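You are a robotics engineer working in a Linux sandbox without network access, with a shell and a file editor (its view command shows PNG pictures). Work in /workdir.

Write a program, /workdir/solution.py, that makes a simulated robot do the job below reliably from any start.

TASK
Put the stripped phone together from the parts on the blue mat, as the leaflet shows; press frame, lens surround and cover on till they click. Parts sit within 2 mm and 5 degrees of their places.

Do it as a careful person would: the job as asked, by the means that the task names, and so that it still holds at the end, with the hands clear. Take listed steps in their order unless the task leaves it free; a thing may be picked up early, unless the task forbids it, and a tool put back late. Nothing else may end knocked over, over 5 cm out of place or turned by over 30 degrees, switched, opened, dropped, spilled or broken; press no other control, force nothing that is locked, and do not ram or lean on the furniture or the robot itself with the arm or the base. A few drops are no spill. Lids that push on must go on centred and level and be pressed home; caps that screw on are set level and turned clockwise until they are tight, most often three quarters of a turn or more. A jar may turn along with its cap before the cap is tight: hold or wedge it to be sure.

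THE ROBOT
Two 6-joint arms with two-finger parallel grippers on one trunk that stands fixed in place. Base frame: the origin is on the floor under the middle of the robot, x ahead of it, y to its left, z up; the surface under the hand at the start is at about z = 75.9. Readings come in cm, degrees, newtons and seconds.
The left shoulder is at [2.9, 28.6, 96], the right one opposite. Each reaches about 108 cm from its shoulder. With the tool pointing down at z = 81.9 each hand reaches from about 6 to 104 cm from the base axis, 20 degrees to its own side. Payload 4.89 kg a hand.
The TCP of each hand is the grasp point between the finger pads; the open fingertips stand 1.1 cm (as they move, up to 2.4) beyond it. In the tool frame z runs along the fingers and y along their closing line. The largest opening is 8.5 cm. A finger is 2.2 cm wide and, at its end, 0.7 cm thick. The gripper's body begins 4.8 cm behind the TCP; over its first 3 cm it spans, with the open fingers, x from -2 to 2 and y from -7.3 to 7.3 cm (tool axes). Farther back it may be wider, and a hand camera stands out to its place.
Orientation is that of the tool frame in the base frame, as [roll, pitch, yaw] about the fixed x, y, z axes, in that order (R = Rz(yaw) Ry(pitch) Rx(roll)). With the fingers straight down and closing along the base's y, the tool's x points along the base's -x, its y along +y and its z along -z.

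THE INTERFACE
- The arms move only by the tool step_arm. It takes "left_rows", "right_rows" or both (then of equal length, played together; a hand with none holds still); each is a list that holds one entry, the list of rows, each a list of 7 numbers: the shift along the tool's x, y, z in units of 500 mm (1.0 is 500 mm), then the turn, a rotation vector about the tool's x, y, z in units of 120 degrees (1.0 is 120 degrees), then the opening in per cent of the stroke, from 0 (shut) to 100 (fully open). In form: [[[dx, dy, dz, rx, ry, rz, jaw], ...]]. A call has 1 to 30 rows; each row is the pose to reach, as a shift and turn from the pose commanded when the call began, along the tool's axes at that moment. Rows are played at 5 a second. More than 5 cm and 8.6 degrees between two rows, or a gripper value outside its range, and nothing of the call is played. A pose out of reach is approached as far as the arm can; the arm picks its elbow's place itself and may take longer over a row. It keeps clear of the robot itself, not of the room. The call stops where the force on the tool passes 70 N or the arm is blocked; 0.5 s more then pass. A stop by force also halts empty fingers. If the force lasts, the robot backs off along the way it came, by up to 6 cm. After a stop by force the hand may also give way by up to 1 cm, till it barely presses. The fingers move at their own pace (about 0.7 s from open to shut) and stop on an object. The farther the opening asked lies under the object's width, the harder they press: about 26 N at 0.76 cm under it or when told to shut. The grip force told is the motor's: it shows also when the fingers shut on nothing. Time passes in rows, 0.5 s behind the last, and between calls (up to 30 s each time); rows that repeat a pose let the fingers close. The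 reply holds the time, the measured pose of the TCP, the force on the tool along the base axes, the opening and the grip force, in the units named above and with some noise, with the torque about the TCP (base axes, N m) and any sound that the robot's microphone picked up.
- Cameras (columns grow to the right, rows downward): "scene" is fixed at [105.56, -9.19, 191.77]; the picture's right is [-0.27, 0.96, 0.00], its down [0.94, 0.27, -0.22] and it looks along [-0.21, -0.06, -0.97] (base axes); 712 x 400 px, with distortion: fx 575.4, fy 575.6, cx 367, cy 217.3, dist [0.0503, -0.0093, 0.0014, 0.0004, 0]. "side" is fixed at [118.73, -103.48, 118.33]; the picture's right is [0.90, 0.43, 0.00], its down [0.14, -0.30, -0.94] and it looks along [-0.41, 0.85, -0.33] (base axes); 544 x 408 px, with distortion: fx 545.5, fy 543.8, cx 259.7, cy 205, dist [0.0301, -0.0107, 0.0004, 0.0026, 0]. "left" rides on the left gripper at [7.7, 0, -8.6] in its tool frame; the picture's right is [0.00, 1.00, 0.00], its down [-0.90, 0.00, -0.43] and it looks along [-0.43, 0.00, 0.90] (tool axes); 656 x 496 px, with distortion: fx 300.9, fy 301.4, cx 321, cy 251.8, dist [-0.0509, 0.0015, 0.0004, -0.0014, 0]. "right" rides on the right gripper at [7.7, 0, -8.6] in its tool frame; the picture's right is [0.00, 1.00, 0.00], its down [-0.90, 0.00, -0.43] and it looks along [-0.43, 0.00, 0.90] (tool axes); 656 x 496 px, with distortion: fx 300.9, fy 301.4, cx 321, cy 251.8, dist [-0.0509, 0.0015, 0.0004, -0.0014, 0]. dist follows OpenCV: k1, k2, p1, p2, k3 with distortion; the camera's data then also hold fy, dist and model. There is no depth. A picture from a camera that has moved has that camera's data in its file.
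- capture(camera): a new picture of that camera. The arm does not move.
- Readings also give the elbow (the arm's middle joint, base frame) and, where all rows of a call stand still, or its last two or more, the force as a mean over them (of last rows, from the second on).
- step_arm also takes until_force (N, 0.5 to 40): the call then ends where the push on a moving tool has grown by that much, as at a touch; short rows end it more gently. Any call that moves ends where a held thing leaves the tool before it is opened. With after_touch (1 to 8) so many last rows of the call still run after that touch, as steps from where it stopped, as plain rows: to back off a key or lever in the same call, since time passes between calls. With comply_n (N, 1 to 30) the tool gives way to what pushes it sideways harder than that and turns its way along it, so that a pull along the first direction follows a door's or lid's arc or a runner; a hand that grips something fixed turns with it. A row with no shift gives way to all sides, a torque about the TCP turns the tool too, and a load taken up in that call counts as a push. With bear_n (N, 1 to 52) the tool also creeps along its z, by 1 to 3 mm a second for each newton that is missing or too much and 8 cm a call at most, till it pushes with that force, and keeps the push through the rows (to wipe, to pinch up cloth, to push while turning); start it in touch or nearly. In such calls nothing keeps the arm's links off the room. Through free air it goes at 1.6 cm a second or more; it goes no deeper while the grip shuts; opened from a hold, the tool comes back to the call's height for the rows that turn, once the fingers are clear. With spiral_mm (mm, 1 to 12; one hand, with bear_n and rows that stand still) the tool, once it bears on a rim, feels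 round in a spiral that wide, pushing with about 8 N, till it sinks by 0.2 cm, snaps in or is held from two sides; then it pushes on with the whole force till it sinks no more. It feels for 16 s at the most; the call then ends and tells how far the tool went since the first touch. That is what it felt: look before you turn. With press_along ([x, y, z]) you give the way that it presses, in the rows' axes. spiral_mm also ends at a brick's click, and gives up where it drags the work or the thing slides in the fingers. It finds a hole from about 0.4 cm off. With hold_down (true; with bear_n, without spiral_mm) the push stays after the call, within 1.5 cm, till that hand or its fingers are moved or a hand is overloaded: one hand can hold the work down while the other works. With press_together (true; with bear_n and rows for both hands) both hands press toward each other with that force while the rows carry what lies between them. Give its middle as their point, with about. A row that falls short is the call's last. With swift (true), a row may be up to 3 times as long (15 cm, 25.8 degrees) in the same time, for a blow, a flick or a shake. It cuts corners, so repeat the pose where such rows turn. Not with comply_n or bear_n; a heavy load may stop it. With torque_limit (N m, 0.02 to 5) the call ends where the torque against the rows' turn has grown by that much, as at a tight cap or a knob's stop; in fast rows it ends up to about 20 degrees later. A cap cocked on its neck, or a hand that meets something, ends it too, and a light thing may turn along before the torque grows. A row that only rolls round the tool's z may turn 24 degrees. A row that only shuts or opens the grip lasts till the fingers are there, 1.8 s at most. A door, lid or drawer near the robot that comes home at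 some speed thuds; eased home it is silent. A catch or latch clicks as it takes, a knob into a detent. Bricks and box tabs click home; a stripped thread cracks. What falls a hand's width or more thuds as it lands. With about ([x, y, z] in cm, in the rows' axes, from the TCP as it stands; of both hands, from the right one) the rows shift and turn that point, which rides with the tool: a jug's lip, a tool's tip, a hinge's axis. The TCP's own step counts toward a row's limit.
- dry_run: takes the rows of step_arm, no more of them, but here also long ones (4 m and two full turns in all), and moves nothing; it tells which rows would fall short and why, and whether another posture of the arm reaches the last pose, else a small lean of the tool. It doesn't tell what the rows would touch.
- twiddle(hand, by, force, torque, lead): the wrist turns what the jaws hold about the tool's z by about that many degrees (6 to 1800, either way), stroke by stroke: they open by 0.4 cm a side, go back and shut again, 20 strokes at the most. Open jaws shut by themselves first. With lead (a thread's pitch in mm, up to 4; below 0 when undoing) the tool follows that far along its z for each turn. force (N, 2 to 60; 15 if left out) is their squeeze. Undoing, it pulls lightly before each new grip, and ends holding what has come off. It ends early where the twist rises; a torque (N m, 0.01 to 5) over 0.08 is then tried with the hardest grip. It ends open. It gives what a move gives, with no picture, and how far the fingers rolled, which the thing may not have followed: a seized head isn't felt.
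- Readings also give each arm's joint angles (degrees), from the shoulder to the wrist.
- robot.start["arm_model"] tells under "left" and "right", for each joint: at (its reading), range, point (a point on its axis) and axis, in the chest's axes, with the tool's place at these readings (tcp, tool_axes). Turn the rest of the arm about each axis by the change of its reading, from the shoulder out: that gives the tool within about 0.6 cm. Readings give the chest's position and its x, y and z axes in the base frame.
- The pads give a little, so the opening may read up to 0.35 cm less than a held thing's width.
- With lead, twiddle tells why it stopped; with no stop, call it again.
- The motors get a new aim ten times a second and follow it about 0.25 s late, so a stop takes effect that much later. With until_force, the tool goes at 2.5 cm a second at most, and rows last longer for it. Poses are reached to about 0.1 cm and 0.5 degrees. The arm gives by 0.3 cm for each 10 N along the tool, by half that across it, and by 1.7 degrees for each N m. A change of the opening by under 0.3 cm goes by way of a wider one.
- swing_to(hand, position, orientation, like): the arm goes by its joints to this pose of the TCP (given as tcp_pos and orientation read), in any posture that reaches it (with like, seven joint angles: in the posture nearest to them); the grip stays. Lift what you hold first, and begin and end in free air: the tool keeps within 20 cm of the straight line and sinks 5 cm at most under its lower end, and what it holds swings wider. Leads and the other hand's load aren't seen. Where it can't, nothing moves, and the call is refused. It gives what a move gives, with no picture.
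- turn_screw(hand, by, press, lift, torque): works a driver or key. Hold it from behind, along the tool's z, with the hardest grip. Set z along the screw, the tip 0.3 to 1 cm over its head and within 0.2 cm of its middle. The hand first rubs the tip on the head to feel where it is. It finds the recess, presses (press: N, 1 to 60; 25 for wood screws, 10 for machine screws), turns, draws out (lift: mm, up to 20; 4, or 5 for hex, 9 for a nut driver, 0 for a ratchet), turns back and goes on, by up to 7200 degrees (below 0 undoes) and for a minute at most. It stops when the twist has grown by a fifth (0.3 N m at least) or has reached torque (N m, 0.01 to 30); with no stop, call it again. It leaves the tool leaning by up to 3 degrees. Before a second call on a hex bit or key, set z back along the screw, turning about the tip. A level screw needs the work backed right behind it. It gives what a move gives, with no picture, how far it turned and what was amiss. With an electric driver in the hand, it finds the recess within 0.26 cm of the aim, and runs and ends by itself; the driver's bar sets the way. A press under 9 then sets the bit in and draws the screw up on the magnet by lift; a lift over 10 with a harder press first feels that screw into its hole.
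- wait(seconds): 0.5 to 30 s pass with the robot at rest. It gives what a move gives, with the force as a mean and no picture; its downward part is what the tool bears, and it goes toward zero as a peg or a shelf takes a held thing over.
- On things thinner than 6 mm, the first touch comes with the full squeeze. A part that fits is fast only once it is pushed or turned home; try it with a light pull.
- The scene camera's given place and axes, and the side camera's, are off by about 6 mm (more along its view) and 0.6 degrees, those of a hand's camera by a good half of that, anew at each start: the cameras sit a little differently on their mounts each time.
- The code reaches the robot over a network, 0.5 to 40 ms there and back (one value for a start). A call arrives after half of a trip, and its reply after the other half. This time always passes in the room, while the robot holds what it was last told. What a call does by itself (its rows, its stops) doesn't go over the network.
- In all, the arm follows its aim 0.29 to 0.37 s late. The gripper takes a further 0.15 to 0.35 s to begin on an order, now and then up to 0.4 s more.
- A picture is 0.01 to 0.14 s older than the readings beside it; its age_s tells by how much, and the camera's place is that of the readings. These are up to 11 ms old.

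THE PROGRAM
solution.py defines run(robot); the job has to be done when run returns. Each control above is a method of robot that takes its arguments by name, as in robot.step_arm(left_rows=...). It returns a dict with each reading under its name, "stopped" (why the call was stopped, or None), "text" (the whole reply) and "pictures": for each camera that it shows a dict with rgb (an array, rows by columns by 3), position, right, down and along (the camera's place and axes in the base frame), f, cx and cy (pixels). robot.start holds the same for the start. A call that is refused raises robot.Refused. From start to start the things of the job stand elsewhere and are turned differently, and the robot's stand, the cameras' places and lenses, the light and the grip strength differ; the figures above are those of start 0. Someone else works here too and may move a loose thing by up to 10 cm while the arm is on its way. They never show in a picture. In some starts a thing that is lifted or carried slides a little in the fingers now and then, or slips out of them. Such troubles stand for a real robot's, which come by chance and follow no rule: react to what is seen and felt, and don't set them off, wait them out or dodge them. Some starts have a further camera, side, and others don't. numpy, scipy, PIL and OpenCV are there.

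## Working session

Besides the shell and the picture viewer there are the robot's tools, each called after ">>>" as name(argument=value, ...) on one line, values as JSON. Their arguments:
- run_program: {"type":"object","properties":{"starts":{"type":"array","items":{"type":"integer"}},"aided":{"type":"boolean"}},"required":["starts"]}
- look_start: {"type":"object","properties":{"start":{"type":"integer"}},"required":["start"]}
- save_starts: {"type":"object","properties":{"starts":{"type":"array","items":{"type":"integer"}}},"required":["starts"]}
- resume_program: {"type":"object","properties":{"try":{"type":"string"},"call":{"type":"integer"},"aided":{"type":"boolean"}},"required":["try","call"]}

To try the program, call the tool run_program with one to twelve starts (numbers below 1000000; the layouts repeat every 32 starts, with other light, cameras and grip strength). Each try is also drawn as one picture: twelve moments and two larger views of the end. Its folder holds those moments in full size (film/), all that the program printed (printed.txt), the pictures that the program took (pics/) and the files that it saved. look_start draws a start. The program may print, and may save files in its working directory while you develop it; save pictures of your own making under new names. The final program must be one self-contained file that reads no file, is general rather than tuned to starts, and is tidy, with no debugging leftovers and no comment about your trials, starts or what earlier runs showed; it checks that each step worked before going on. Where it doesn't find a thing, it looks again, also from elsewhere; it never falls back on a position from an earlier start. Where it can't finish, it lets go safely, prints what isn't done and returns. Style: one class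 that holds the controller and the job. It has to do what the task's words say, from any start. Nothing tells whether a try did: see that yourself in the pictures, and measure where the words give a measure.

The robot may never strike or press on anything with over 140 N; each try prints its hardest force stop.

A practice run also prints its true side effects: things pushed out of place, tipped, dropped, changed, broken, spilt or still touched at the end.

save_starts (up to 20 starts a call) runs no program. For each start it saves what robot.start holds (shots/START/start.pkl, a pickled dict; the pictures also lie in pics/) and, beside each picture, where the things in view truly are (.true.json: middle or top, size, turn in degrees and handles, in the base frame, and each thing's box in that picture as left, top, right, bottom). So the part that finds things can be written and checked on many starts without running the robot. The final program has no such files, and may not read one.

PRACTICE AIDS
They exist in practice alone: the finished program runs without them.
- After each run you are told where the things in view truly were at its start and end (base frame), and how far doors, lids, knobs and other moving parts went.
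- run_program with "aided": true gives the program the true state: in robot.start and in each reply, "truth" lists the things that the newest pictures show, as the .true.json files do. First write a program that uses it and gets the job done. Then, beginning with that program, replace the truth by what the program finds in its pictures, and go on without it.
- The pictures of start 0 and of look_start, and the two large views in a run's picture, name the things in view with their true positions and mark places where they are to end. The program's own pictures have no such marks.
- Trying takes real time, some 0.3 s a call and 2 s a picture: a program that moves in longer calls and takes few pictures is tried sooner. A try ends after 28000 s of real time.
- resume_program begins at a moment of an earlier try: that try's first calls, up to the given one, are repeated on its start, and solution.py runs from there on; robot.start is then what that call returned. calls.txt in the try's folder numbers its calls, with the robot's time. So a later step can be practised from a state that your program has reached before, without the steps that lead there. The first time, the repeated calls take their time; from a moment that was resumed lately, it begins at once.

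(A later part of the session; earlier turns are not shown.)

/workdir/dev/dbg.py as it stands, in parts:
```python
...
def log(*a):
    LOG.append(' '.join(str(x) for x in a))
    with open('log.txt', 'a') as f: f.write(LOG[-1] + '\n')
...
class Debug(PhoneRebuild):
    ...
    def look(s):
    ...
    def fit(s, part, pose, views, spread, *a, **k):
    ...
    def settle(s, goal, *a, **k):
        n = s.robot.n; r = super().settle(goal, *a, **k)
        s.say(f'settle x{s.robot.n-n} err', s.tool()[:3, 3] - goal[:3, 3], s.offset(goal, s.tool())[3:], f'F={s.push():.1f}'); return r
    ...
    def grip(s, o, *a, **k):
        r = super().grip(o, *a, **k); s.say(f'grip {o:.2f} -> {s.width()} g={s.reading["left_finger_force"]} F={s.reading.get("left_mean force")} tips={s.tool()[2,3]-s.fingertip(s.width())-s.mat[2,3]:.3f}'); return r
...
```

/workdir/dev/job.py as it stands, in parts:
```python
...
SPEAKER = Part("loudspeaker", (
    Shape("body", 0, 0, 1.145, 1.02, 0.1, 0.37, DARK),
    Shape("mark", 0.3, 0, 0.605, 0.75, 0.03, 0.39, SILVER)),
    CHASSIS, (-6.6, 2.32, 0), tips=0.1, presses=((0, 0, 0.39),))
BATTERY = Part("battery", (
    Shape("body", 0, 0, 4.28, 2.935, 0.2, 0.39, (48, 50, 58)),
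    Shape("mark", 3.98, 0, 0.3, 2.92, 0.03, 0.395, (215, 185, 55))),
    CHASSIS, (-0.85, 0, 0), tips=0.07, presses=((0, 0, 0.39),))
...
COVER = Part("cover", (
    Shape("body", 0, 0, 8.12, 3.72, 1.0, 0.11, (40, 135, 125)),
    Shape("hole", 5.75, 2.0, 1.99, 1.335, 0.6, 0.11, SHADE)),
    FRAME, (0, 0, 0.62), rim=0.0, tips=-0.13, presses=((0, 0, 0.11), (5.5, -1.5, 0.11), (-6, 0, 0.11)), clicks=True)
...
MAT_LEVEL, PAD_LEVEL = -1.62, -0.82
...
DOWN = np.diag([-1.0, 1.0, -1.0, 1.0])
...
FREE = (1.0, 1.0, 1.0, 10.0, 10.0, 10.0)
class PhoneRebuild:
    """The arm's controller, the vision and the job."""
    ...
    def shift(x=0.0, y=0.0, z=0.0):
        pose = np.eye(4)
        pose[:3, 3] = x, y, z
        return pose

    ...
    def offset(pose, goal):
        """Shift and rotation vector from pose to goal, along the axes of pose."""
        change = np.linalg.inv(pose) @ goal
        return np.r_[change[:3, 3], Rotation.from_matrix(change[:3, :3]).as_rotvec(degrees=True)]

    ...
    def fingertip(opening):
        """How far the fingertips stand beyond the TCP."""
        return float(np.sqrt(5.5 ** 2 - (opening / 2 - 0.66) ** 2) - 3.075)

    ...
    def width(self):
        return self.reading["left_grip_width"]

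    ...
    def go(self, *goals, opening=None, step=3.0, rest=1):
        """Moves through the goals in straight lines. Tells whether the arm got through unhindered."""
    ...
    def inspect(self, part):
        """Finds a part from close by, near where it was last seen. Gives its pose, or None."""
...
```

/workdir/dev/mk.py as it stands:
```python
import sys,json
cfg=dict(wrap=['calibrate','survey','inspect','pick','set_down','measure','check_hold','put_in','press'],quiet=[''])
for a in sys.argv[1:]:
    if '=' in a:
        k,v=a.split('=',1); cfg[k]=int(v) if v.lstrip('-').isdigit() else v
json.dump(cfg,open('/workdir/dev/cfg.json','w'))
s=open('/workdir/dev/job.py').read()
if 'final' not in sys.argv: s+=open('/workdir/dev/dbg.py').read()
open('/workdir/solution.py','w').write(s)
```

```bash
cd /workdir/runs/011_start5; grep -E "^(24[1-8]|34[3-9]|28[89]|290|291|31[89]|32[4-7]) " steps.txt | cut -c1-200; grep -E "^(24[4-6]|34[5-7]) " calls.txt
```

```text
241 t=396.4 p=[70.31, 11.49, 82.33] o=[-179.9, -0.1, -179.8] F=[0.6, 0.5, -0.6] M=[-0.02, 0.01, 0.01] w=8.5 g=0.1 aim=[70.32 11.49 82.14]
242 t=398.3 p=[70.4, 11.56, 80.17] o=[-179.9, -0.1, -179.8] F=[0.3, -0.5, 0.2] M=[0.02, 0.03, -0.03] w=6.73 g=0.1 aim=[70.32 11.49 82.28]
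243 t=399.8 p=[70.38, 11.49, 79.35] o=[-179.9, -0.1, -179.8] F=[0.28, 0.01, -0.5] M=[0.01, 0.02, -0.01] w=6.73 g=0.1 aim=[70.33 11.47 80.14]
244 t=402.2 p=[70.38, 11.49, 79.38] o=[-179.9, -0.1, -179.8] F=[-0.04, 0.22, 0.33] M=[-0.02, 0.01, -0.02] w=5.96 g=22.1 aim=[70.33 11.47 79.34]
245 t=403.3 p=[70.36, 11.51, 80.3] o=[-179.9, -0.1, -179.8] F=[1.1, 0.4, -0.2] M=[0.04, 0.01, -0.02] w=5.96 g=23.0 aim=[70.33 11.47 79.34]
246 t=405.4 p=[72.1, 23.37, 82.29] o=[-179.9, -0.1, -179.8] F=[0.5, -0.1, 0.1] M=[0.01, -0.01, -0.03] w=5.24 g=0.1 aim=[70.33 11.47 80.34]
248 t=407.6 p=[71.96, 23.85, 80.71] o=[-179.9, -0.1, 179.7] F=[0.03, -0.33, 0.36] M=[0.0, 0.02, 0.02] w=5.24 g=0.0 aim=[72.1  23.37 82.29]
288 t=463.0 p=[72.77, 24.01, 80.35] o=[-179.8, 0.0, -179.8] F=[-0.08, -0.08, -0.3] M=[-0.02, -0.01, -0.02] w=7.61 g=23.2 aim=[72.88 23.94 80.42]
289 t=464.5 p=[72.8, 23.99, 79.81] o=[-179.7, 0.2, -179.8] F=[-2.39, -0.03, 5.17] M=[0.03, -0.08, -0.03] w=7.61 g=23.2 aim=[72.9  23.97 80.42]
290 t=466.6 p=[72.79, 23.99, 79.82] o=[-179.7, 0.1, -179.9] F=[-0.11, -0.05, 0.17] M=[0.0, -0.03, 0.0] w=8.25 g=0.0 aim=[72.83 23.96 79.66]
291 t=467.7 p=[72.83, 23.91, 80.65] o=[-179.7, 0.1, -179.9] F=[-0.1, -0.3, -0.7] M=[0.0, 0.01, 0.01] w=8.25 g=0.1 aim=[72.83 23.96 79.66]
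318 t=508.6 p=[78.58, 25.97, 81.1] o=[-179.9, 0.1, -179.9] F=[1.13, 0.06, 1.76] M=[0.1, -0.03, -0.01] w=2.63 g=22.9 aim=[78.64 25.94 81.42]
319 t=510.5 p=[78.51, 25.96, 81.03] o=[-179.9, 0.1, -179.9] F=[-0.2, -0.16, 1.82] M=[-0.03, 0.0, 0.01] w=3.21 g=0.1 aim=[78.59 25.95 80.99]
324 t=517.5 p=[78.68, 25.93, 82.15] o=[-179.8, 0.1, -179.9] F=[0.0, 0.0, 0.6] M=[-0.01, 0.02, -0.02] w=0.0 g=29.8 aim=[80.14 25.93 83.37]
325 t=519.8 p=[78.64, 25.91, 81.35] o=[-179.8, 0.3, -179.9] F=[-5.65, 0.16, 23.57] M=[-0.07, 0.16, 0.0] w=0.0 g=28.9 aim=[78.64 25.93 82.1 ]
326 t=520.8 p=[78.56, 25.99, 82.16] o=[-179.8, 0.1, -179.9] F=[-0.4, -0.1, -0.3] M=[0.0, 0.0, -0.03] w=0.0 g=29.3 aim=[78.64 25.93 80.26]
327 t=523.1 p=[80.06, 25.95, 83.36] o=[-179.8, 0.1, -179.9] F=[0.11, -0.2, 0.22] M=[0.01, 0.01, -0.04] w=8.54 g=0.0 aim=[78.64 25.93 82.28]
343 t=543.4 p=[74.62, 48.28, 78.77] o=[-179.8, 0.1, -179.9] F=[0.23, -0.12, -0.15] M=[0.01, 0.03, 0.03] w=8.22 g=0.1 aim=[74.69 48.28 78.84]
344 t=544.9 p=[74.67, 48.29, 78.68] o=[-179.8, 0.1, -179.9] F=[-0.14, -0.07, -0.13] M=[-0.01, 0.0, -0.01] w=8.22 g=0.1 aim=[74.7  48.28 78.79]
345 t=546.8 p=[74.67, 48.3, 78.7] o=[-179.8, 0.1, -179.9] F=[-0.04, 0.1, 0.06] M=[-0.02, -0.02, -0.01] w=7.41 g=22.7 aim=[74.7  48.28 78.76]
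346 t=547.9 p=[74.68, 48.26, 79.64] o=[-179.8, 0.1, -179.9] F=[0.3, 0.0, -0.5] M=[0.0, -0.01, 0.02] w=7.41 g=22.2 aim=[74.7  48.28 78.76]
347 t=550.7 p=[72.86, 25.44, 82.22] o=[-179.8, 0.1, -179.9] F=[-0.9, 0.2, -0.2] M=[0.05, 0.02, 0.01] w=6.71 g=0.1 aim=[74.7  48.28 79.76]
349 t=553.3 p=[72.88, 24.19, 80.38] o=[179.3, -0.1, -179.7] F=[-1.23, 3.8, 6.15] M=[0.17, 0.0, 0.09] w=6.81 g=2.8 aim=[72.86 25.44 82.22]
244 402.2 s step_arm
245 403.3 s step_arm
246 405.4 s step_arm
345 546.8 s step_arm
346 547.9 s step_arm
347 550.7 s step_arm
```

View /workdir/runs/011_start5/film.png

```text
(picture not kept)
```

```bash
cd /workdir; cat > dev/exp2.py <<'EOF'
for part, trials in ((BATTERY, ((0.13,0.65),(0.13,0.35),(0.03,0.65),(-0.1,0.65))), (COVER, ((-0.12,0.65),(-0.25,0.65),(-0.05,0.3),(0.0,0.3)))):
    pose = None
    for h, sq in trials:
        if pose is None:
            pose = J.inspect(part)
            if pose is None: break
            J.poses[part.name] = pose
        w = 2*part.shapes[0].half_y
        tool = pose @ J.shift(z=h + J.fingertip(w)) @ DOWN
        J.go(J.shift(z=0.5) @ tool, opening=w+0.7)
        J.settle(tool, 0.1, 0.02)
        hold = np.linalg.inv(J.tool()) @ pose
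        J.grip(w - sq)
        log(f'RESULT {part.name} h={h} sq={sq} tips {J.tool()[2,3] - J.fingertip(w) - pose[2,3]:.3f} width {J.width()} g={J.reading["left_finger_force"]}')
        if J.width() < w - 0.2:
            J.go(J.shift(z=0.8) @ J.aim); pose = None; continue
        up = J.shift(z=0.5) @ J.aim; ok = True
        for phase in ('lift', 'wait', 'shake', 'wait'):
            if phase == 'lift': ok = J.go(up)
            if phase == 'wait': J.reading = J.robot.wait(seconds=5)
            if phase == 'shake': ok = J.go(J.shift(y=-3) @ up, up, J.shift(x=-3) @ up, up, rest=3)
            v = J.look(); p, share = PhoneRebuild.fit(J, part, v.tool @ hold, [v], FREE)
            log(f'RESULT    {phase} t={J.reading["clock"]} width {J.width()} g={J.reading["left_finger_force"]} share={share:.2f}', J.offset(v.tool @ hold, p))
            if not ok or J.width() < w - 0.2: ok = False; break
        if ok:
            J.go(tool, step=0.3); J.grip(w + 0.7)
        else:
            J.go(J.shift(z=0.5) @ J.aim); pose = None
EOF
python3 dev/mk.py resume=/workdir/runs/009_start5/state_2.pkl exp=/workdir/dev/exp2.py
```

```text
(no output)
```

>>> resume_program(try="009_start5", call=99, aided=true)

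```text
start 5: the program ran to its end; ended at 425 s after 141 calls; force stops 0; side effects: none; picture: runs/012_start5/film.png
truly, at the start (base frame, cm): logic board middle [80.6, 11.0, 77.5], turned -90.0 degrees; large camera middle [81.3, 3.2, 77.5], turned -90.0 degrees; small camera middle [81.3, -1.8, 77.5], turned -90.0 degrees; socket board middle [75.3, 3.2, 77.5], turned -90.0 degrees; phone loudspeaker middle [75.3, -2.3, 77.5], turned -90.0 degrees; vibration motor middle [68.3, -2.3, 77.5], turned -90.0 degrees; phone battery middle [70.3, 11.5, 77.5], turned -90.0 degrees; inner frame middle [72.8, 36.8, 77.6], turned -90.0 degrees; lens surround middle [68.3, 3.2, 77.5], turned -90.0 degrees; teal phone cover middle [74.6, 48.3, 77.4], turned -90.0 degrees; phone rebuild leaflet middle [66.2, -33.6, 89.2], turned -99.0 degrees; phone chassis middle [72.8, 24.0, 78.2], turned -90.0 degrees; blue repair mat middle [72.8, 24.0, 77.1], turned -90.0 degrees; electric glue remover middle [88.3, -12.2, 77.2], turned -38.0 degrees; opened phone middle [91.1, -25.2, 76.6], turned -9.0 degrees; charging port middle [89.9, -32.7, 76.7], slid to -0.0 (shut 0.0, open 0.0)
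truly, at the end (base frame, cm): logic board middle [78.6, 23.9, 78.3], turned -90.0 degrees; large camera middle [81.3, 3.2, 77.5], turned -90.0 degrees; small camera middle [77.6, 25.9, 78.5], turned -90.0 degrees; socket board middle [75.3, 3.2, 77.5], turned -90.0 degrees; phone loudspeaker middle [75.3, -2.3, 77.5], turned -90.0 degrees; vibration motor middle [68.3, -2.3, 77.5], turned -90.0 degrees; phone battery middle [70.2, 11.6, 77.5], turned -90.0 degrees; inner frame middle [72.8, 36.8, 77.6], turned -90.0 degrees; lens surround middle [68.3, 3.2, 77.5], turned -90.0 degrees; teal phone cover middle [74.3, 48.4, 77.4], turned -90.0 degrees; alcohol jar middle [92.0, 57.5, 79.2], turned -90.0 degrees; screw tray middle [92.5, 40.0, 76.6], turned -86.0 degrees; jar lid middle [92.0, 57.5, 82.1], turned -90.0 degrees; blue repair mat middle [72.8, 24.0, 77.1], turned -90.0 degrees; phone chassis middle [72.9, 24.0, 78.2], turned -90.0 degrees; phone rebuild leaflet middle [66.2, -33.6, 89.2], turned -99.0 degrees
truly, parts that move: charging port slides from 0 (shut) to 0 (open) mm: -0 at the start, -0 to -0 on the way, -0 at the end; screwdriver swivel turns from 0 (shut) to 360 (open) degrees: 0 at the start, 0 to 0 on the way, 0 at the end
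calls 240 clock 425.2 clicks 0 real 383s
```

```bash
cd /workdir; grep -E "RESULT|TEXT|TRUTH" runs/012_start5/log.txt | cut -c1-160
```

```text
RESULT battery h=0.13 sq=0.65 tips 0.123 width 5.9 g=23.4
[111]    TRUTH phone battery ([70.3, 11.5, 77.9], -90.0, 0, [77.7, 78.1])
RESULT    lift t=208.9 width 5.9 g=22.9 share=0.86 [-0.062  0.03   0.029  0.488  0.069  0.396]
RESULT    wait t=214.5 width 5.9 g=22.7 share=0.84 [-0.062  0.03   0.028  0.439  0.059  0.398]
[115]    TRUTH phone battery ([70.3, 11.4, 78.0], -90.0, 0, [77.7, 78.2])
RESULT    shake t=216.7 width 5.88 g=23.7 share=0.84 [-0.061  0.029  0.026  0.485  0.038  0.402]
RESULT    wait t=222.3 width 5.88 g=23.3 share=0.84 [-0.062  0.033  0.025  0.006 -0.004  0.396]
RESULT battery h=0.13 sq=0.35 tips 0.151 width 5.93 g=12.1
[125]    TRUTH phone battery ([70.4, 11.4, 78.0], -90.0, 1, [77.8, 78.3])
RESULT    lift t=232.3 width 5.93 g=12.1 share=0.84 [-0.034 -0.12   0.068 -0.679  0.227 -0.094]
RESULT    wait t=237.9 width 5.93 g=12.9 share=0.84 [-0.033 -0.119  0.068 -0.769  0.218 -0.104]
[129]    TRUTH phone battery ([70.5, 11.5, 78.2], -90.0, 1, [77.9, 78.4])
RESULT    shake t=240.3 width 5.93 g=12.5 share=0.84 [-0.031 -0.119  0.065 -0.672  0.219 -0.096]
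RESULT    wait t=246.0 width 5.93 g=12.9 share=0.84 [-0.032 -0.12   0.065 -0.703  0.205 -0.105]
RESULT battery h=0.03 sq=0.65 tips 0.033 width 5.87 g=22.8
[140]    TRUTH phone battery ([70.5, 11.5, 78.0], -90.0, 0, [77.8, 78.2])
RESULT    lift t=258.3 width 5.87 g=22.8 share=0.87 [ 0.135 -0.056  0.02   0.24   0.075 -0.193]
RESULT    wait t=264.0 width 5.87 g=22.7 share=0.85 [ 0.136 -0.055  0.018  0.27   0.072 -0.188]
[144]    TRUTH phone battery ([70.5, 11.5, 77.9], -90.0, 0, [77.7, 78.1])
RESULT    shake t=266.4 width 5.87 g=23.3 share=0.84 [ 0.134 -0.055  0.021  0.192  0.097 -0.206]
[146]    TRUTH phone battery ([70.4, 11.5, 77.9], -90.0, 0, [77.7, 78.1])
RESULT    wait t=272.0 width 5.87 g=22.8 share=0.84 [ 0.136 -0.056  0.02   0.277  0.064 -0.199]
RESULT battery h=-0.1 sq=0.65 tips -0.066 width 5.88 g=23.5
[155]    TRUTH phone battery ([70.5, 11.5, 78.0], -90.0, 0, [77.7, 78.2])
RESULT    lift t=284.1 width 5.88 g=22.5 share=0.84 [ 0.13   0.006  0.017 -0.247  0.112 -0.189]
RESULT    wait t=289.8 width 5.88 g=22.8 share=0.84 [ 0.128  0.006  0.019 -0.265  0.115 -0.204]
  [158] TEXT stopped in row 8 (left hand): the held thing left the tool; the commanded pose is now the measured one stopped in row 8 (left hand): the held thing
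[159]    TRUTH phone battery ([70.2, 11.6, 77.5], -90.0, 0, [77.3, 77.7])
RESULT    shake t=291.9 width 4.33 g=0.2 share=0.26 [ 0.    -0.062 -0.019 -0.053 -0.034  0.113]
RESULT cover h=-0.12 sq=0.65 tips -0.079 width 7.4 g=22.2
[176]    TRUTH teal phone cover ([74.6, 48.2, 77.9], -90.0, 2, [77.7, 78.1])
RESULT    lift t=315.2 width 7.4 g=22.6 share=0.89 [-0.017  0.052  0.039  2.193 -0.146 -0.1  ]
RESULT    wait t=320.9 width 7.4 g=22.2 share=0.88 [-0.017  0.051  0.039  2.218 -0.135 -0.1  ]
[180]    TRUTH teal phone cover ([74.6, 48.4, 77.8], -90.0, 2, [77.6, 78.0])
RESULT    shake t=323.3 width 7.4 g=22.7 share=0.87 [-0.017  0.05   0.041  2.272 -0.158 -0.104]
RESULT    wait t=328.9 width 7.4 g=23.0 share=0.88 [-0.016  0.044  0.041  2.49  -0.139 -0.101]
RESULT cover h=-0.25 sq=0.65 tips -0.206 width 7.44 g=22.6
[195]    TRUTH teal phone cover ([74.5, 48.3, 77.9], -90.0, 1, [77.8, 78.0])
RESULT    lift t=347.0 width 7.44 g=22.8 share=0.87 [-0.035 -0.035  0.019  0.178 -0.172 -0.119]
RESULT    wait t=352.7 width 7.44 g=22.8 share=0.87 [-0.035 -0.038  0.018  0.277 -0.164 -0.129]
[199]    TRUTH teal phone cover ([74.3, 48.2, 77.9], -90.0, 1, [77.8, 78.0])
RESULT    shake t=354.9 width 7.44 g=22.9 share=0.86 [-0.035 -0.033  0.021  0.108 -0.19  -0.118]
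RESULT    wait t=360.5 width 7.44 g=23.0 share=0.86 [-0.035 -0.034  0.021  0.123 -0.185 -0.118]
RESULT cover h=-0.05 sq=0.3 tips -0.026 width 7.39 g=6.9
[211]    TRUTH teal phone cover ([74.4, 48.3, 77.8], -90.0, 1, [77.7, 77.9])
RESULT    lift t=373.7 width 7.39 g=7.1 share=0.70 [-0.     0.013  0.029  0.034 -0.143 -0.095]
RESULT    wait t=379.3 width 7.39 g=7.6 share=0.70 [-0.     0.012  0.031  0.032 -0.165 -0.104]
[215]    TRUTH teal phone cover ([74.4, 48.3, 77.7], -90.0, 1, [77.5, 77.8])
RESULT    shake t=381.8 width 7.39 g=7.8 share=0.70 [-0.     0.013  0.029  0.034 -0.139 -0.095]
RESULT    wait t=387.4 width 7.39 g=7.3 share=0.70 [-0.     0.013  0.028  0.033 -0.133 -0.1  ]
RESULT cover h=0.0 sq=0.3 tips 0.031 width 7.37 g=6.4
[232]    TRUTH teal phone cover ([74.4, 48.4, 77.9], -90.0, 2, [77.8, 78.1])
RESULT    lift t=408.2 width 7.37 g=6.2 share=0.93 [-0.234  0.038  0.05  -0.686 -0.153 -0.152]
[234]    TRUTH teal phone cover ([74.4, 48.3, 77.9], -90.0, 2, [77.8, 78.1])
RESULT    wait t=413.9 width 7.37 g=6.5 share=0.93 [-0.233  0.036  0.049 -0.583 -0.147 -0.146]
[236]    TRUTH teal phone cover ([74.4, 48.3, 77.7], -90.0, 2, [77.6, 77.9])
RESULT    shake t=416.2 width 7.37 g=6.4 share=0.93 [-0.233  0.036  0.05  -0.637 -0.17  -0.153]
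RESULT    wait t=421.9 width 7.37 g=6.1 share=0.93 [-0.234  0.037  0.051 -0.644 -0.173 -0.148]
```

```bash
cd /workdir; cat > dev/exp3.py <<'EOF'
for part, h, n in ((BATTERY, -0.68, 24), (SPEAKER, -0.68, 20), (COVER, -0.68, 12)):
    hold = None
    for k in range(n):
        if hold is None:
            pose = J.inspect(part)
            if pose is None: break
            J.poses[part.name] = pose
            w = 2*part.shapes[0].half_y
            tool = pose @ J.shift(z=max(h, J.mat[2,3]+MAT_LEVEL+0.03-pose[2,3]) + J.fingertip(w)) @ DOWN
            J.go(J.shift(z=1.5) @ tool, opening=w+0.7)
            J.settle(tool, 0.1, 0.05)
            hold = np.linalg.inv(J.tool()) @ pose
            J.grip(w - 0.65)
            up = J.shift(z=1.5) @ J.aim
        ok = J.go(up) if k == 0 else J.go(J.shift(x=-2.9) @ up, up, J.shift(z=1.5) @ up, up, rest=2)
        v = J.look(); p, share = PhoneRebuild.fit(J, part, v.tool @ hold, [v], FREE, (12, 8, 4, 2.5, 1.5))
        log(f'RESULT {part.name} {k} t={J.reading["clock"]} width {J.width()} g={J.reading["left_finger_force"]} share={share:.2f}', J.offset(v.tool @ hold, p))
        if not ok or J.width() < w - 0.2:
            J.go(J.shift(z=1.5) @ J.aim); hold = None
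        elif share > 0.6: hold = np.linalg.inv(v.tool) @ p
    if hold is not None:
        J.go(tool, step=0.3); J.grip(w + 0.7)
EOF
python3 dev/mk.py resume=/workdir/runs/009_start5/state_2.pkl exp=/workdir/dev/exp3.py
```

```text
(no output)
```

>>> resume_program(try="009_start5", call=99, aided=true)

```text
start 5: the program ran to its end; ended at 351 s after 142 calls; force stops 0; side effects: none; picture: runs/013_start5/film.png
truly, at the start (base frame, cm): logic board middle [80.6, 11.0, 77.5], turned -90.0 degrees; large camera middle [81.3, 3.2, 77.5], turned -90.0 degrees; small camera middle [81.3, -1.8, 77.5], turned -90.0 degrees; socket board middle [75.3, 3.2, 77.5], turned -90.0 degrees; phone loudspeaker middle [75.3, -2.3, 77.5], turned -90.0 degrees; vibration motor middle [68.3, -2.3, 77.5], turned -90.0 degrees; phone battery middle [70.3, 11.5, 77.5], turned -90.0 degrees; inner frame middle [72.8, 36.8, 77.6], turned -90.0 degrees; lens surround middle [68.3, 3.2, 77.5], turned -90.0 degrees; teal phone cover middle [74.6, 48.3, 77.4], turned -90.0 degrees; phone rebuild leaflet middle [66.2, -33.6, 89.2], turned -99.0 degrees; phone chassis middle [72.8, 24.0, 78.2], turned -90.0 degrees; blue repair mat middle [72.8, 24.0, 77.1], turned -90.0 degrees; electric glue remover middle [88.3, -12.2, 77.2], turned -38.0 degrees; opened phone middle [91.1, -25.2, 76.6], turned -9.0 degrees; charging port middle [89.9, -32.7, 76.7], slid to -0.0 (shut 0.0, open 0.0)
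truly, at the end (base frame, cm): logic board middle [78.6, 23.9, 78.3], turned -90.0 degrees; large camera middle [81.3, 3.2, 77.5], turned -90.0 degrees; small camera middle [77.6, 25.9, 78.5], turned -90.0 degrees; socket board middle [75.3, 3.2, 77.5], turned -90.0 degrees; phone loudspeaker middle [75.3, -2.4, 77.5], turned -90.0 degrees; vibration motor middle [68.3, -2.3, 77.5], turned -90.0 degrees; phone battery middle [70.3, 11.4, 77.5], turned -90.0 degrees; inner frame middle [72.8, 36.8, 77.6], turned -90.0 degrees; lens surround middle [68.3, 3.2, 77.5], turned -90.0 degrees; teal phone cover middle [74.5, 48.2, 77.4], turned -90.0 degrees; alcohol jar middle [92.0, 57.5, 79.2], turned -90.0 degrees; screw tray middle [92.5, 40.0, 76.6], turned -86.0 degrees; jar lid middle [92.0, 57.5, 82.1], turned -90.0 degrees; blue repair mat middle [72.8, 24.0, 77.1], turned -90.0 degrees; phone chassis middle [72.9, 24.0, 78.2], turned -90.0 degrees; phone rebuild leaflet middle [66.2, -33.6, 89.2], turned -99.0 degrees
truly, parts that move: charging port slides from 0 (shut) to 0 (open) mm: -0 at the start, -0 to -0 on the way, -0 at the end; screwdriver swivel turns from 0 (shut) to 360 (open) degrees: 0 at the start, 0 to 0 on the way, 0 at the end; glue remover rod turns from 0 (shut) to 360 (open) degrees: 0 at the start, 0 to 0 on the way, 0 at the end
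calls 241 clock 351.0 clicks 0 real 337s
```

```bash
cd /workdir; grep -E "RESULT|TEXT|inspect" runs/013_start5/log.txt | cut -c1-140
```

```text
[104] inspect battery -> [70.289 11.401 77.323  0.    -0.     0.025]
RESULT battery 0 t=205.9 width 5.9 g=23.5 share=0.83 [-0.018  0.035  0.039 -0.013 -0.112 -0.031]
RESULT battery 1 t=207.9 width 5.9 g=23.4 share=0.86 [-0.003  0.    -0.    -0.054  0.077  0.007]
RESULT battery 2 t=210.0 width 5.9 g=22.6 share=0.84 [ 0.002  0.    -0.    -0.074 -0.051 -0.028]
RESULT battery 3 t=212.0 width 5.9 g=23.1 share=0.83 [ 0.002  0.001 -0.001  0.003 -0.028 -0.006]
RESULT battery 4 t=214.0 width 5.9 g=23.0 share=0.83 [-0.003 -0.001  0.003  0.033 -0.023  0.025]
RESULT battery 5 t=216.0 width 5.9 g=22.6 share=0.83 [ 0.001  0.001 -0.002 -0.02  -0.023 -0.011]
RESULT battery 6 t=218.1 width 5.9 g=23.1 share=0.81 [ 0.005 -0.001 -0.003  0.097  0.043 -0.   ]
RESULT battery 7 t=220.1 width 5.9 g=22.9 share=0.84 [-0.003  0.001  0.001 -0.097 -0.018 -0.014]
RESULT battery 8 t=222.1 width 5.9 g=23.0 share=0.83 [ 0.    -0.    -0.002 -0.021  0.024  0.007]
RESULT battery 9 t=224.1 width 5.9 g=23.2 share=0.82 [-0.002 -0.     0.003  0.02   0.023  0.007]
RESULT battery 10 t=226.2 width 5.9 g=22.9 share=0.82 [ 0.001  0.001  0.001  0.036 -0.048  0.013]
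RESULT battery 11 t=228.2 width 5.9 g=23.2 share=0.84 [-0.001 -0.    -0.004 -0.049  0.106 -0.024]
RESULT battery 12 t=230.2 width 5.9 g=23.1 share=0.82 [ 0.001  0.     0.004  0.005 -0.106 -0.008]
RESULT battery 13 t=232.2 width 5.9 g=23.0 share=0.84 [ 0.001  0.    -0.007 -0.104  0.035 -0.017]
RESULT battery 14 t=234.3 width 5.9 g=22.6 share=0.83 [-0.002 -0.     0.004  0.052  0.019  0.021]
RESULT battery 15 t=236.3 width 5.9 g=23.4 share=0.84 [ 0.002  0.    -0.004 -0.017 -0.036 -0.015]
RESULT battery 16 t=238.3 width 5.9 g=22.8 share=0.83 [ 0.    -0.001 -0.    -0.023 -0.009 -0.004]
RESULT battery 17 t=240.3 width 5.9 g=23.6 share=0.82 [-0.001  0.     0.002  0.066  0.055 -0.   ]
RESULT battery 18 t=242.3 width 5.9 g=23.0 share=0.78 [ 0.012 -0.01  -0.003  1.018  0.027 -0.008]
RESULT battery 19 t=244.3 width 5.9 g=23.0 share=0.82 [-0.01   0.011  0.002 -1.093 -0.068  0.007]
RESULT battery 20 t=246.3 width 5.9 g=22.9 share=0.85 [ 0.003 -0.003  0.003  0.283 -0.031 -0.011]
RESULT battery 21 t=248.4 width 5.9 g=22.5 share=0.84 [-0.006  0.002 -0.005 -0.276  0.161 -0.004]
RESULT battery 22 t=250.4 width 5.9 g=23.2 share=0.80 [ 0.013 -0.01   0.001  1.112 -0.096  0.027]
RESULT battery 23 t=252.4 width 5.9 g=22.5 share=0.83 [-0.01   0.008 -0.001 -0.979  0.026  0.004]
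[162] inspect loudspeaker -> [75.299 -2.412 77.322  0.    -0.    -0.002]
RESULT loudspeaker 0 t=267.6 width 2.07 g=22.5 share=0.71 [ 0.05  -0.085 -0.056  1.027 -0.035  0.529]
RESULT loudspeaker 1 t=269.6 width 2.07 g=22.8 share=0.70 [-0.1    0.027  0.13   1.547  1.242  1.258]
RESULT loudspeaker 2 t=271.7 width 2.01 g=22.5 share=0.74 [-0.011  0.004  0.014  0.251  0.142  0.135]
RESULT loudspeaker 3 t=273.7 width 2.01 g=22.6 share=0.73 [-0.01  -0.002  0.012 -0.207  0.15  -0.113]
RESULT loudspeaker 4 t=275.7 width 2.01 g=22.7 share=0.73 [ 0.12  -0.031 -0.15  -0.402 -1.533 -0.349]
RESULT loudspeaker 5 t=277.7 width 2.01 g=23.1 share=0.73 [ 0.011 -0.003 -0.014 -0.6   -0.121 -0.456]
RESULT loudspeaker 6 t=279.8 width 2.01 g=22.9 share=0.75 [-0.075  0.03   0.096  1.375  0.873  1.096]
RESULT loudspeaker 7 t=281.8 width 2.01 g=22.8 share=0.71 [ 0.082 -0.035 -0.104 -1.373 -1.041 -1.12 ]
RESULT loudspeaker 8 t=283.8 width 2.01 g=22.9 share=0.74 [-0.019  0.028  0.024  2.3    0.208  1.894]
RESULT loudspeaker 9 t=285.8 width 2.01 g=22.9 share=0.75 [-0.059  0.006  0.079  0.359  0.823  0.14 ]
RESULT loudspeaker 10 t=287.9 width 2.01 g=22.7 share=0.74 [ 0.075 -0.034 -0.096 -2.607 -0.913 -2.165]
RESULT loudspeaker 11 t=289.9 width 2.01 g=22.5 share=0.73 [-0.02   0.001  0.026 -0.218  0.208 -0.136]
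RESULT loudspeaker 12 t=291.9 width 2.03 g=23.2 share=0.71 [-0.009  0.001  0.013 -0.001  0.246 -0.073]
RESULT loudspeaker 13 t=293.9 width 2.03 g=22.8 share=0.74 [ 0.03  -0.003 -0.04   0.078 -0.494  0.077]
RESULT loudspeaker 14 t=296.0 width 2.03 g=22.6 share=0.72 [-0.017  0.004  0.023  0.652  0.277  0.536]
RESULT loudspeaker 15 t=298.0 width 2.03 g=23.5 share=0.73 [ 0.001  0.001 -0.002  0.011 -0.052 -0.014]
RESULT loudspeaker 16 t=300.0 width 2.03 g=22.8 share=0.75 [-0.005  0.001  0.005  0.237 -0.019  0.237]
RESULT loudspeaker 17 t=302.1 width 2.03 g=22.9 share=0.72 [ 0.009 -0.    -0.011 -0.022 -0.024  0.003]
RESULT loudspeaker 18 t=304.1 width 2.03 g=23.0 share=0.74 [-0.007  0.     0.009  0.051  0.092  0.021]
RESULT loudspeaker 19 t=306.1 width 2.03 g=22.8 share=0.70 [ 0.007 -0.004 -0.009 -0.396 -0.093 -0.375]
[212] inspect cover -> [74.602 48.191 77.322  0.    -0.     0.022]
RESULT cover 0 t=324.9 width 7.44 g=22.2 share=0.86 [-0.09  -0.06   0.046  0.424 -0.114 -0.516]
RESULT cover 1 t=326.9 width 7.44 g=23.1 share=0.86 [ 0.    -0.003 -0.002  0.098  0.02  -0.002]
RESULT cover 2 t=329.0 width 7.44 g=22.2 share=0.84 [ 0.001  0.011 -0.001 -0.452  0.015  0.006]
RESULT cover 3 t=331.0 width 7.44 g=22.7 share=0.84 [-0.    -0.004  0.002  0.122 -0.032 -0.006]
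RESULT cover 4 t=333.0 width 7.44 g=22.7 share=0.84 [-0.001  0.003  0.002 -0.114 -0.025  0.002]
RESULT cover 5 t=335.0 width 7.44 g=23.4 share=0.85 [ 0.001 -0.003 -0.005  0.123  0.057  0.005]
RESULT cover 6 t=337.1 width 7.44 g=22.8 share=0.86 [-0.     0.004  0.004 -0.201 -0.052 -0.008]
RESULT cover 7 t=339.1 width 7.44 g=22.9 share=0.84 [ 0.    -0.004 -0.     0.157  0.012 -0.007]
RESULT cover 8 t=341.1 width 7.44 g=22.8 share=0.84 [ 0.     0.005  0.002 -0.145 -0.022  0.014]
RESULT cover 9 t=343.2 width 7.44 g=22.9 share=0.85 [-0.     0.003 -0.002 -0.09   0.027  0.013]
RESULT cover 10 t=345.2 width 7.44 g=23.0 share=0.84 [-0.    -0.001  0.002  0.061 -0.026  0.   ]
RESULT cover 11 t=347.2 width 7.44 g=22.5 share=0.85 [ 0.001  0.003 -0.    -0.123 -0.005 -0.002]
```

```bash
cd /workdir; cat > dev/exp4.py <<'EOF'
part = BATTERY; w = 2*part.shapes[0].half_y
pose = None
for h, n in [(0.13, 25)] + [(-0.68, 3)]*10 + [(0.13, 3)]*6:
    if pose is None:
        pose = J.inspect(part)
        if pose is None: break
        J.poses[part.name] = pose
    tool = pose @ J.shift(z=max(h, J.mat[2,3]+MAT_LEVEL+0.03-pose[2,3]) + J.fingertip(w)) @ DOWN
    J.go(tool, opening=w+0.7, step=0.5)
    J.settle(tool, 0.3, 0.04)
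    J.grip(w - 0.65); at = J.tool()
    up = J.shift(z=2.0) @ J.aim
    J.go(up)
    v = J.look(); p, share = PhoneRebuild.fit(J, part, v.tool @ np.linalg.inv(at) @ pose, [v], (1,1,.02,1,3,1), (12, 8, 4, 2.5, 1.5)); hold = np.linalg.inv(v.tool) @ p
    ws = []
    for k in range(n):
        ok = J.go(J.shift(y=2.9) @ up, up, J.shift(x=-2.9) @ up, up, rest=0); ws.append(J.width())
        if not ok or J.width() < w - 0.2: ok = False; break
    J.go(rest=1)
    v = J.look(); p, share = PhoneRebuild.fit(J, part, v.tool @ hold, [v], (1,1,.02,1,3,1), (12, 8, 4, 2.5, 1.5))
    log(f'RESULT h={h} {k} t={J.reading["clock"]} ok={ok} share={share:.2f}', J.offset(v.tool @ hold, p), ws)
    if ok:
        J.go(at, step=0.5); J.grip(w + 0.7)
    else:
        J.go(J.shift(z=1.5) @ J.aim); pose = None
EOF
python3 dev/mk.py resume=/workdir/runs/009_start5/state_2.pkl exp=/workdir/dev/exp4.py
```

```text
(no output)
```

>>> resume_program(try="009_start5", call=99, aided=true)

```text
start 5: the program ran to its end; ended at 471 s after 228 calls; force stops 0; side effects: none; picture: runs/014_start5/film.png
truly, at the start (base frame, cm): logic board middle [80.6, 11.0, 77.5], turned -90.0 degrees; large camera middle [81.3, 3.2, 77.5], turned -90.0 degrees; small camera middle [81.3, -1.8, 77.5], turned -90.0 degrees; socket board middle [75.3, 3.2, 77.5], turned -90.0 degrees; phone loudspeaker middle [75.3, -2.3, 77.5], turned -90.0 degrees; vibration motor middle [68.3, -2.3, 77.5], turned -90.0 degrees; phone battery middle [70.3, 11.5, 77.5], turned -90.0 degrees; inner frame middle [72.8, 36.8, 77.6], turned -90.0 degrees; lens surround middle [68.3, 3.2, 77.5], turned -90.0 degrees; teal phone cover middle [74.6, 48.3, 77.4], turned -90.0 degrees; phone rebuild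 leaflet middle [66.2, -33.6, 89.2], turned -99.0 degrees; phone chassis middle [72.8, 24.0, 78.2], turned -90.0 degrees; blue repair mat middle [72.8, 24.0, 77.1], turned -90.0 degrees; electric glue remover middle [88.3, -12.2, 77.2], turned -38.0 degrees; opened phone middle [91.1, -25.2, 76.6], turned -9.0 degrees; charging port middle [89.9, -32.7, 76.7], slid to -0.0 (shut 0.0, open 0.0)
truly, at the end (base frame, cm): logic board middle [78.6, 23.9, 78.3], turned -90.0 degrees; large camera middle [81.3, 3.2, 77.5], turned -90.0 degrees; small camera middle [77.6, 25.9, 78.5], turned -90.0 degrees; socket board middle [75.3, 3.2, 77.5], turned -90.0 degrees; phone loudspeaker middle [75.3, -2.3, 77.5], turned -90.0 degrees; vibration motor middle [68.3, -2.3, 77.5], turned -90.0 degrees; phone battery middle [70.6, 11.4, 77.5], turned -90.0 degrees; inner frame middle [72.8, 36.8, 77.6], turned -90.0 degrees; lens surround middle [68.3, 3.2, 77.5], turned -90.0 degrees; teal phone cover middle [74.6, 48.3, 77.4], turned -90.0 degrees; phone chassis middle [72.9, 24.0, 78.2], turned -90.0 degrees; blue repair mat middle [72.8, 24.0, 77.1], turned -90.0 degrees; phone rebuild leaflet middle [66.2, -33.6, 89.2], turned -99.0 degrees; electric glue remover middle [88.3, -12.2, 77.2], turned -38.0 degrees; solder reel middle [97.2, 30.0, 77.1], turned -90.0 degrees; two-pocket blister tray middle [102.7, 4.7, 76.6], turned -41.0 degrees
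truly, parts that move: charging port slides from 0 (shut) to 0 (open) mm: -0 at the start, -0 to -0 on the way, -0 at the end; screwdriver swivel turns from 0 (shut) to 360 (open) degrees: 0 at the start, 0 to 0 on the way, 0 at the end
calls 327 clock 470.5 clicks 0 real 478s
```

```bash
cd /workdir; grep -E "RESULT|TEXT|inspect" runs/014_start5/log.txt | cut -c1-260
```

```text
[104] inspect battery -> [70.304 11.404 77.323 -0.    -0.     0.047]
RESULT h=0.13 0 t=208.9 ok=False share=0.52 [ 0.008  0.018  0.     0.053 -0.362 -0.028] [5.23]
[117] inspect battery -> [70.304 11.907 77.323  0.    -0.     0.025]
RESULT h=-0.68 2 t=228.2 ok=True share=0.47 [ 0.005  0.016 -0.004 -0.009 -5.632  0.042] [5.87, 5.87, 5.87]
RESULT h=-0.68 2 t=242.7 ok=True share=0.70 [ 0.     0.001  0.003 -0.021 -0.074 -0.02 ] [5.89, 5.89, 5.89]
RESULT h=-0.68 2 t=258.8 ok=True share=0.80 [ 0.001 -0.001  0.002 -0.043 -0.029 -0.016] [5.87, 5.87, 5.87]
RESULT h=-0.68 2 t=277.7 ok=True share=0.81 [ 0.005 -0.003  0.006  0.006 -0.094 -0.062] [5.86, 5.86, 5.86]
RESULT h=-0.68 2 t=291.9 ok=True share=0.80 [-0.001 -0.001 -0.     0.085 -0.018 -0.006] [5.87, 5.87, 5.87]
RESULT h=-0.68 2 t=307.6 ok=True share=0.80 [ 0.007 -0.001  0.002  0.059 -0.051 -0.011] [5.88, 5.88, 5.88]
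RESULT h=-0.68 2 t=321.9 ok=True share=0.82 [ 0.    -0.001  0.005  0.069 -0.081  0.002] [5.88, 5.88, 5.88]
RESULT h=-0.68 2 t=339.1 ok=True share=0.77 [ 0.002 -0.002  0.001  0.017  0.022 -0.037] [5.86, 5.86, 5.86]
RESULT h=-0.68 2 t=356.0 ok=True share=0.81 [ 0.014 -0.001  0.003 -0.019 -0.099 -0.029] [5.88, 5.88, 5.88]
RESULT h=-0.68 2 t=370.2 ok=True share=0.80 [ 0.004 -0.001  0.005  0.076 -0.147  0.021] [5.88, 5.88, 5.88]
RESULT h=0.13 0 t=383.1 ok=False share=0.36 [-0.124 -0.037 -0.003  0.369  6.47   0.144] [5.18]
[261] inspect battery -> [70.508 12.087 77.323  0.    -0.    -0.355]
RESULT h=0.13 2 t=400.6 ok=True share=0.82 [-0.002 -0.     0.008  0.009 -0.098 -0.019] [5.93, 5.93, 5.93]
  [276] TEXT stopped in row 3 (left hand): the held thing left the tool; the commanded pose is now the measured one stopped in row 3 (left hand): the held thing left the tool; the commanded pose is now the measured one
RESULT h=0.13 0 t=412.6 ok=False share=0.37 [-0.123 -0.055 -0.     0.075  0.55  -0.084] [5.22]
[286] inspect battery -> [70.598 11.61  77.322  0.     0.    -0.253]
  [291] TEXT stopped in row 3 (left hand): the held thing left the tool; the commanded pose is now the measured one stopped in row 3 (left hand): the held thing left the tool; the commanded pose is now the measured one
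RESULT h=0.13 0 t=430.4 ok=False share=0.44 [-0.161  0.158 -0.     0.103  0.56  -0.155] [5.21]
[301] inspect battery -> [70.649 11.282 77.323  0.    -0.    -0.457]
RESULT h=0.13 2 t=450.2 ok=True share=0.83 [-0.001  0.     0.006 -0.033 -0.038  0.006] [5.94, 5.94, 5.94]
RESULT h=0.13 2 t=466.8 ok=True share=0.84 [-0.    -0.001  0.008 -0.013 -0.142 -0.02 ] [5.93, 5.93, 5.93]
```

```bash
cd /workdir; ls; ls dev runs; wc -l dev/*.py
```

```text
dev
pics
runs
shots
solution.py
start0
dev:
__pycache__
ba.py
base.py
cam.py
cfg.json
corr5.npy
dbg.py
exp1.py
exp2.py
exp3.py
exp4.py
job.py
kin.py
matches.pkl
measure.py
mk.py
mont.py
show.py

runs:
002_start1
004_start0
005_start5
006_start5
007_start5
008_start5
009_start5
010_start5
011_start5
012_start5
013_start5
014_start5
   62 dev/ba.py
   44 dev/base.py
   25 dev/cam.py
   95 dev/dbg.py
   16 dev/exp1.py
   28 dev/exp2.py
   22 dev/exp3.py
   25 dev/exp4.py
  763 dev/job.py
   35 dev/kin.py
   66 dev/measure.py
    9 dev/mk.py
   14 dev/mont.py
   18 dev/show.py
 1222 total
```

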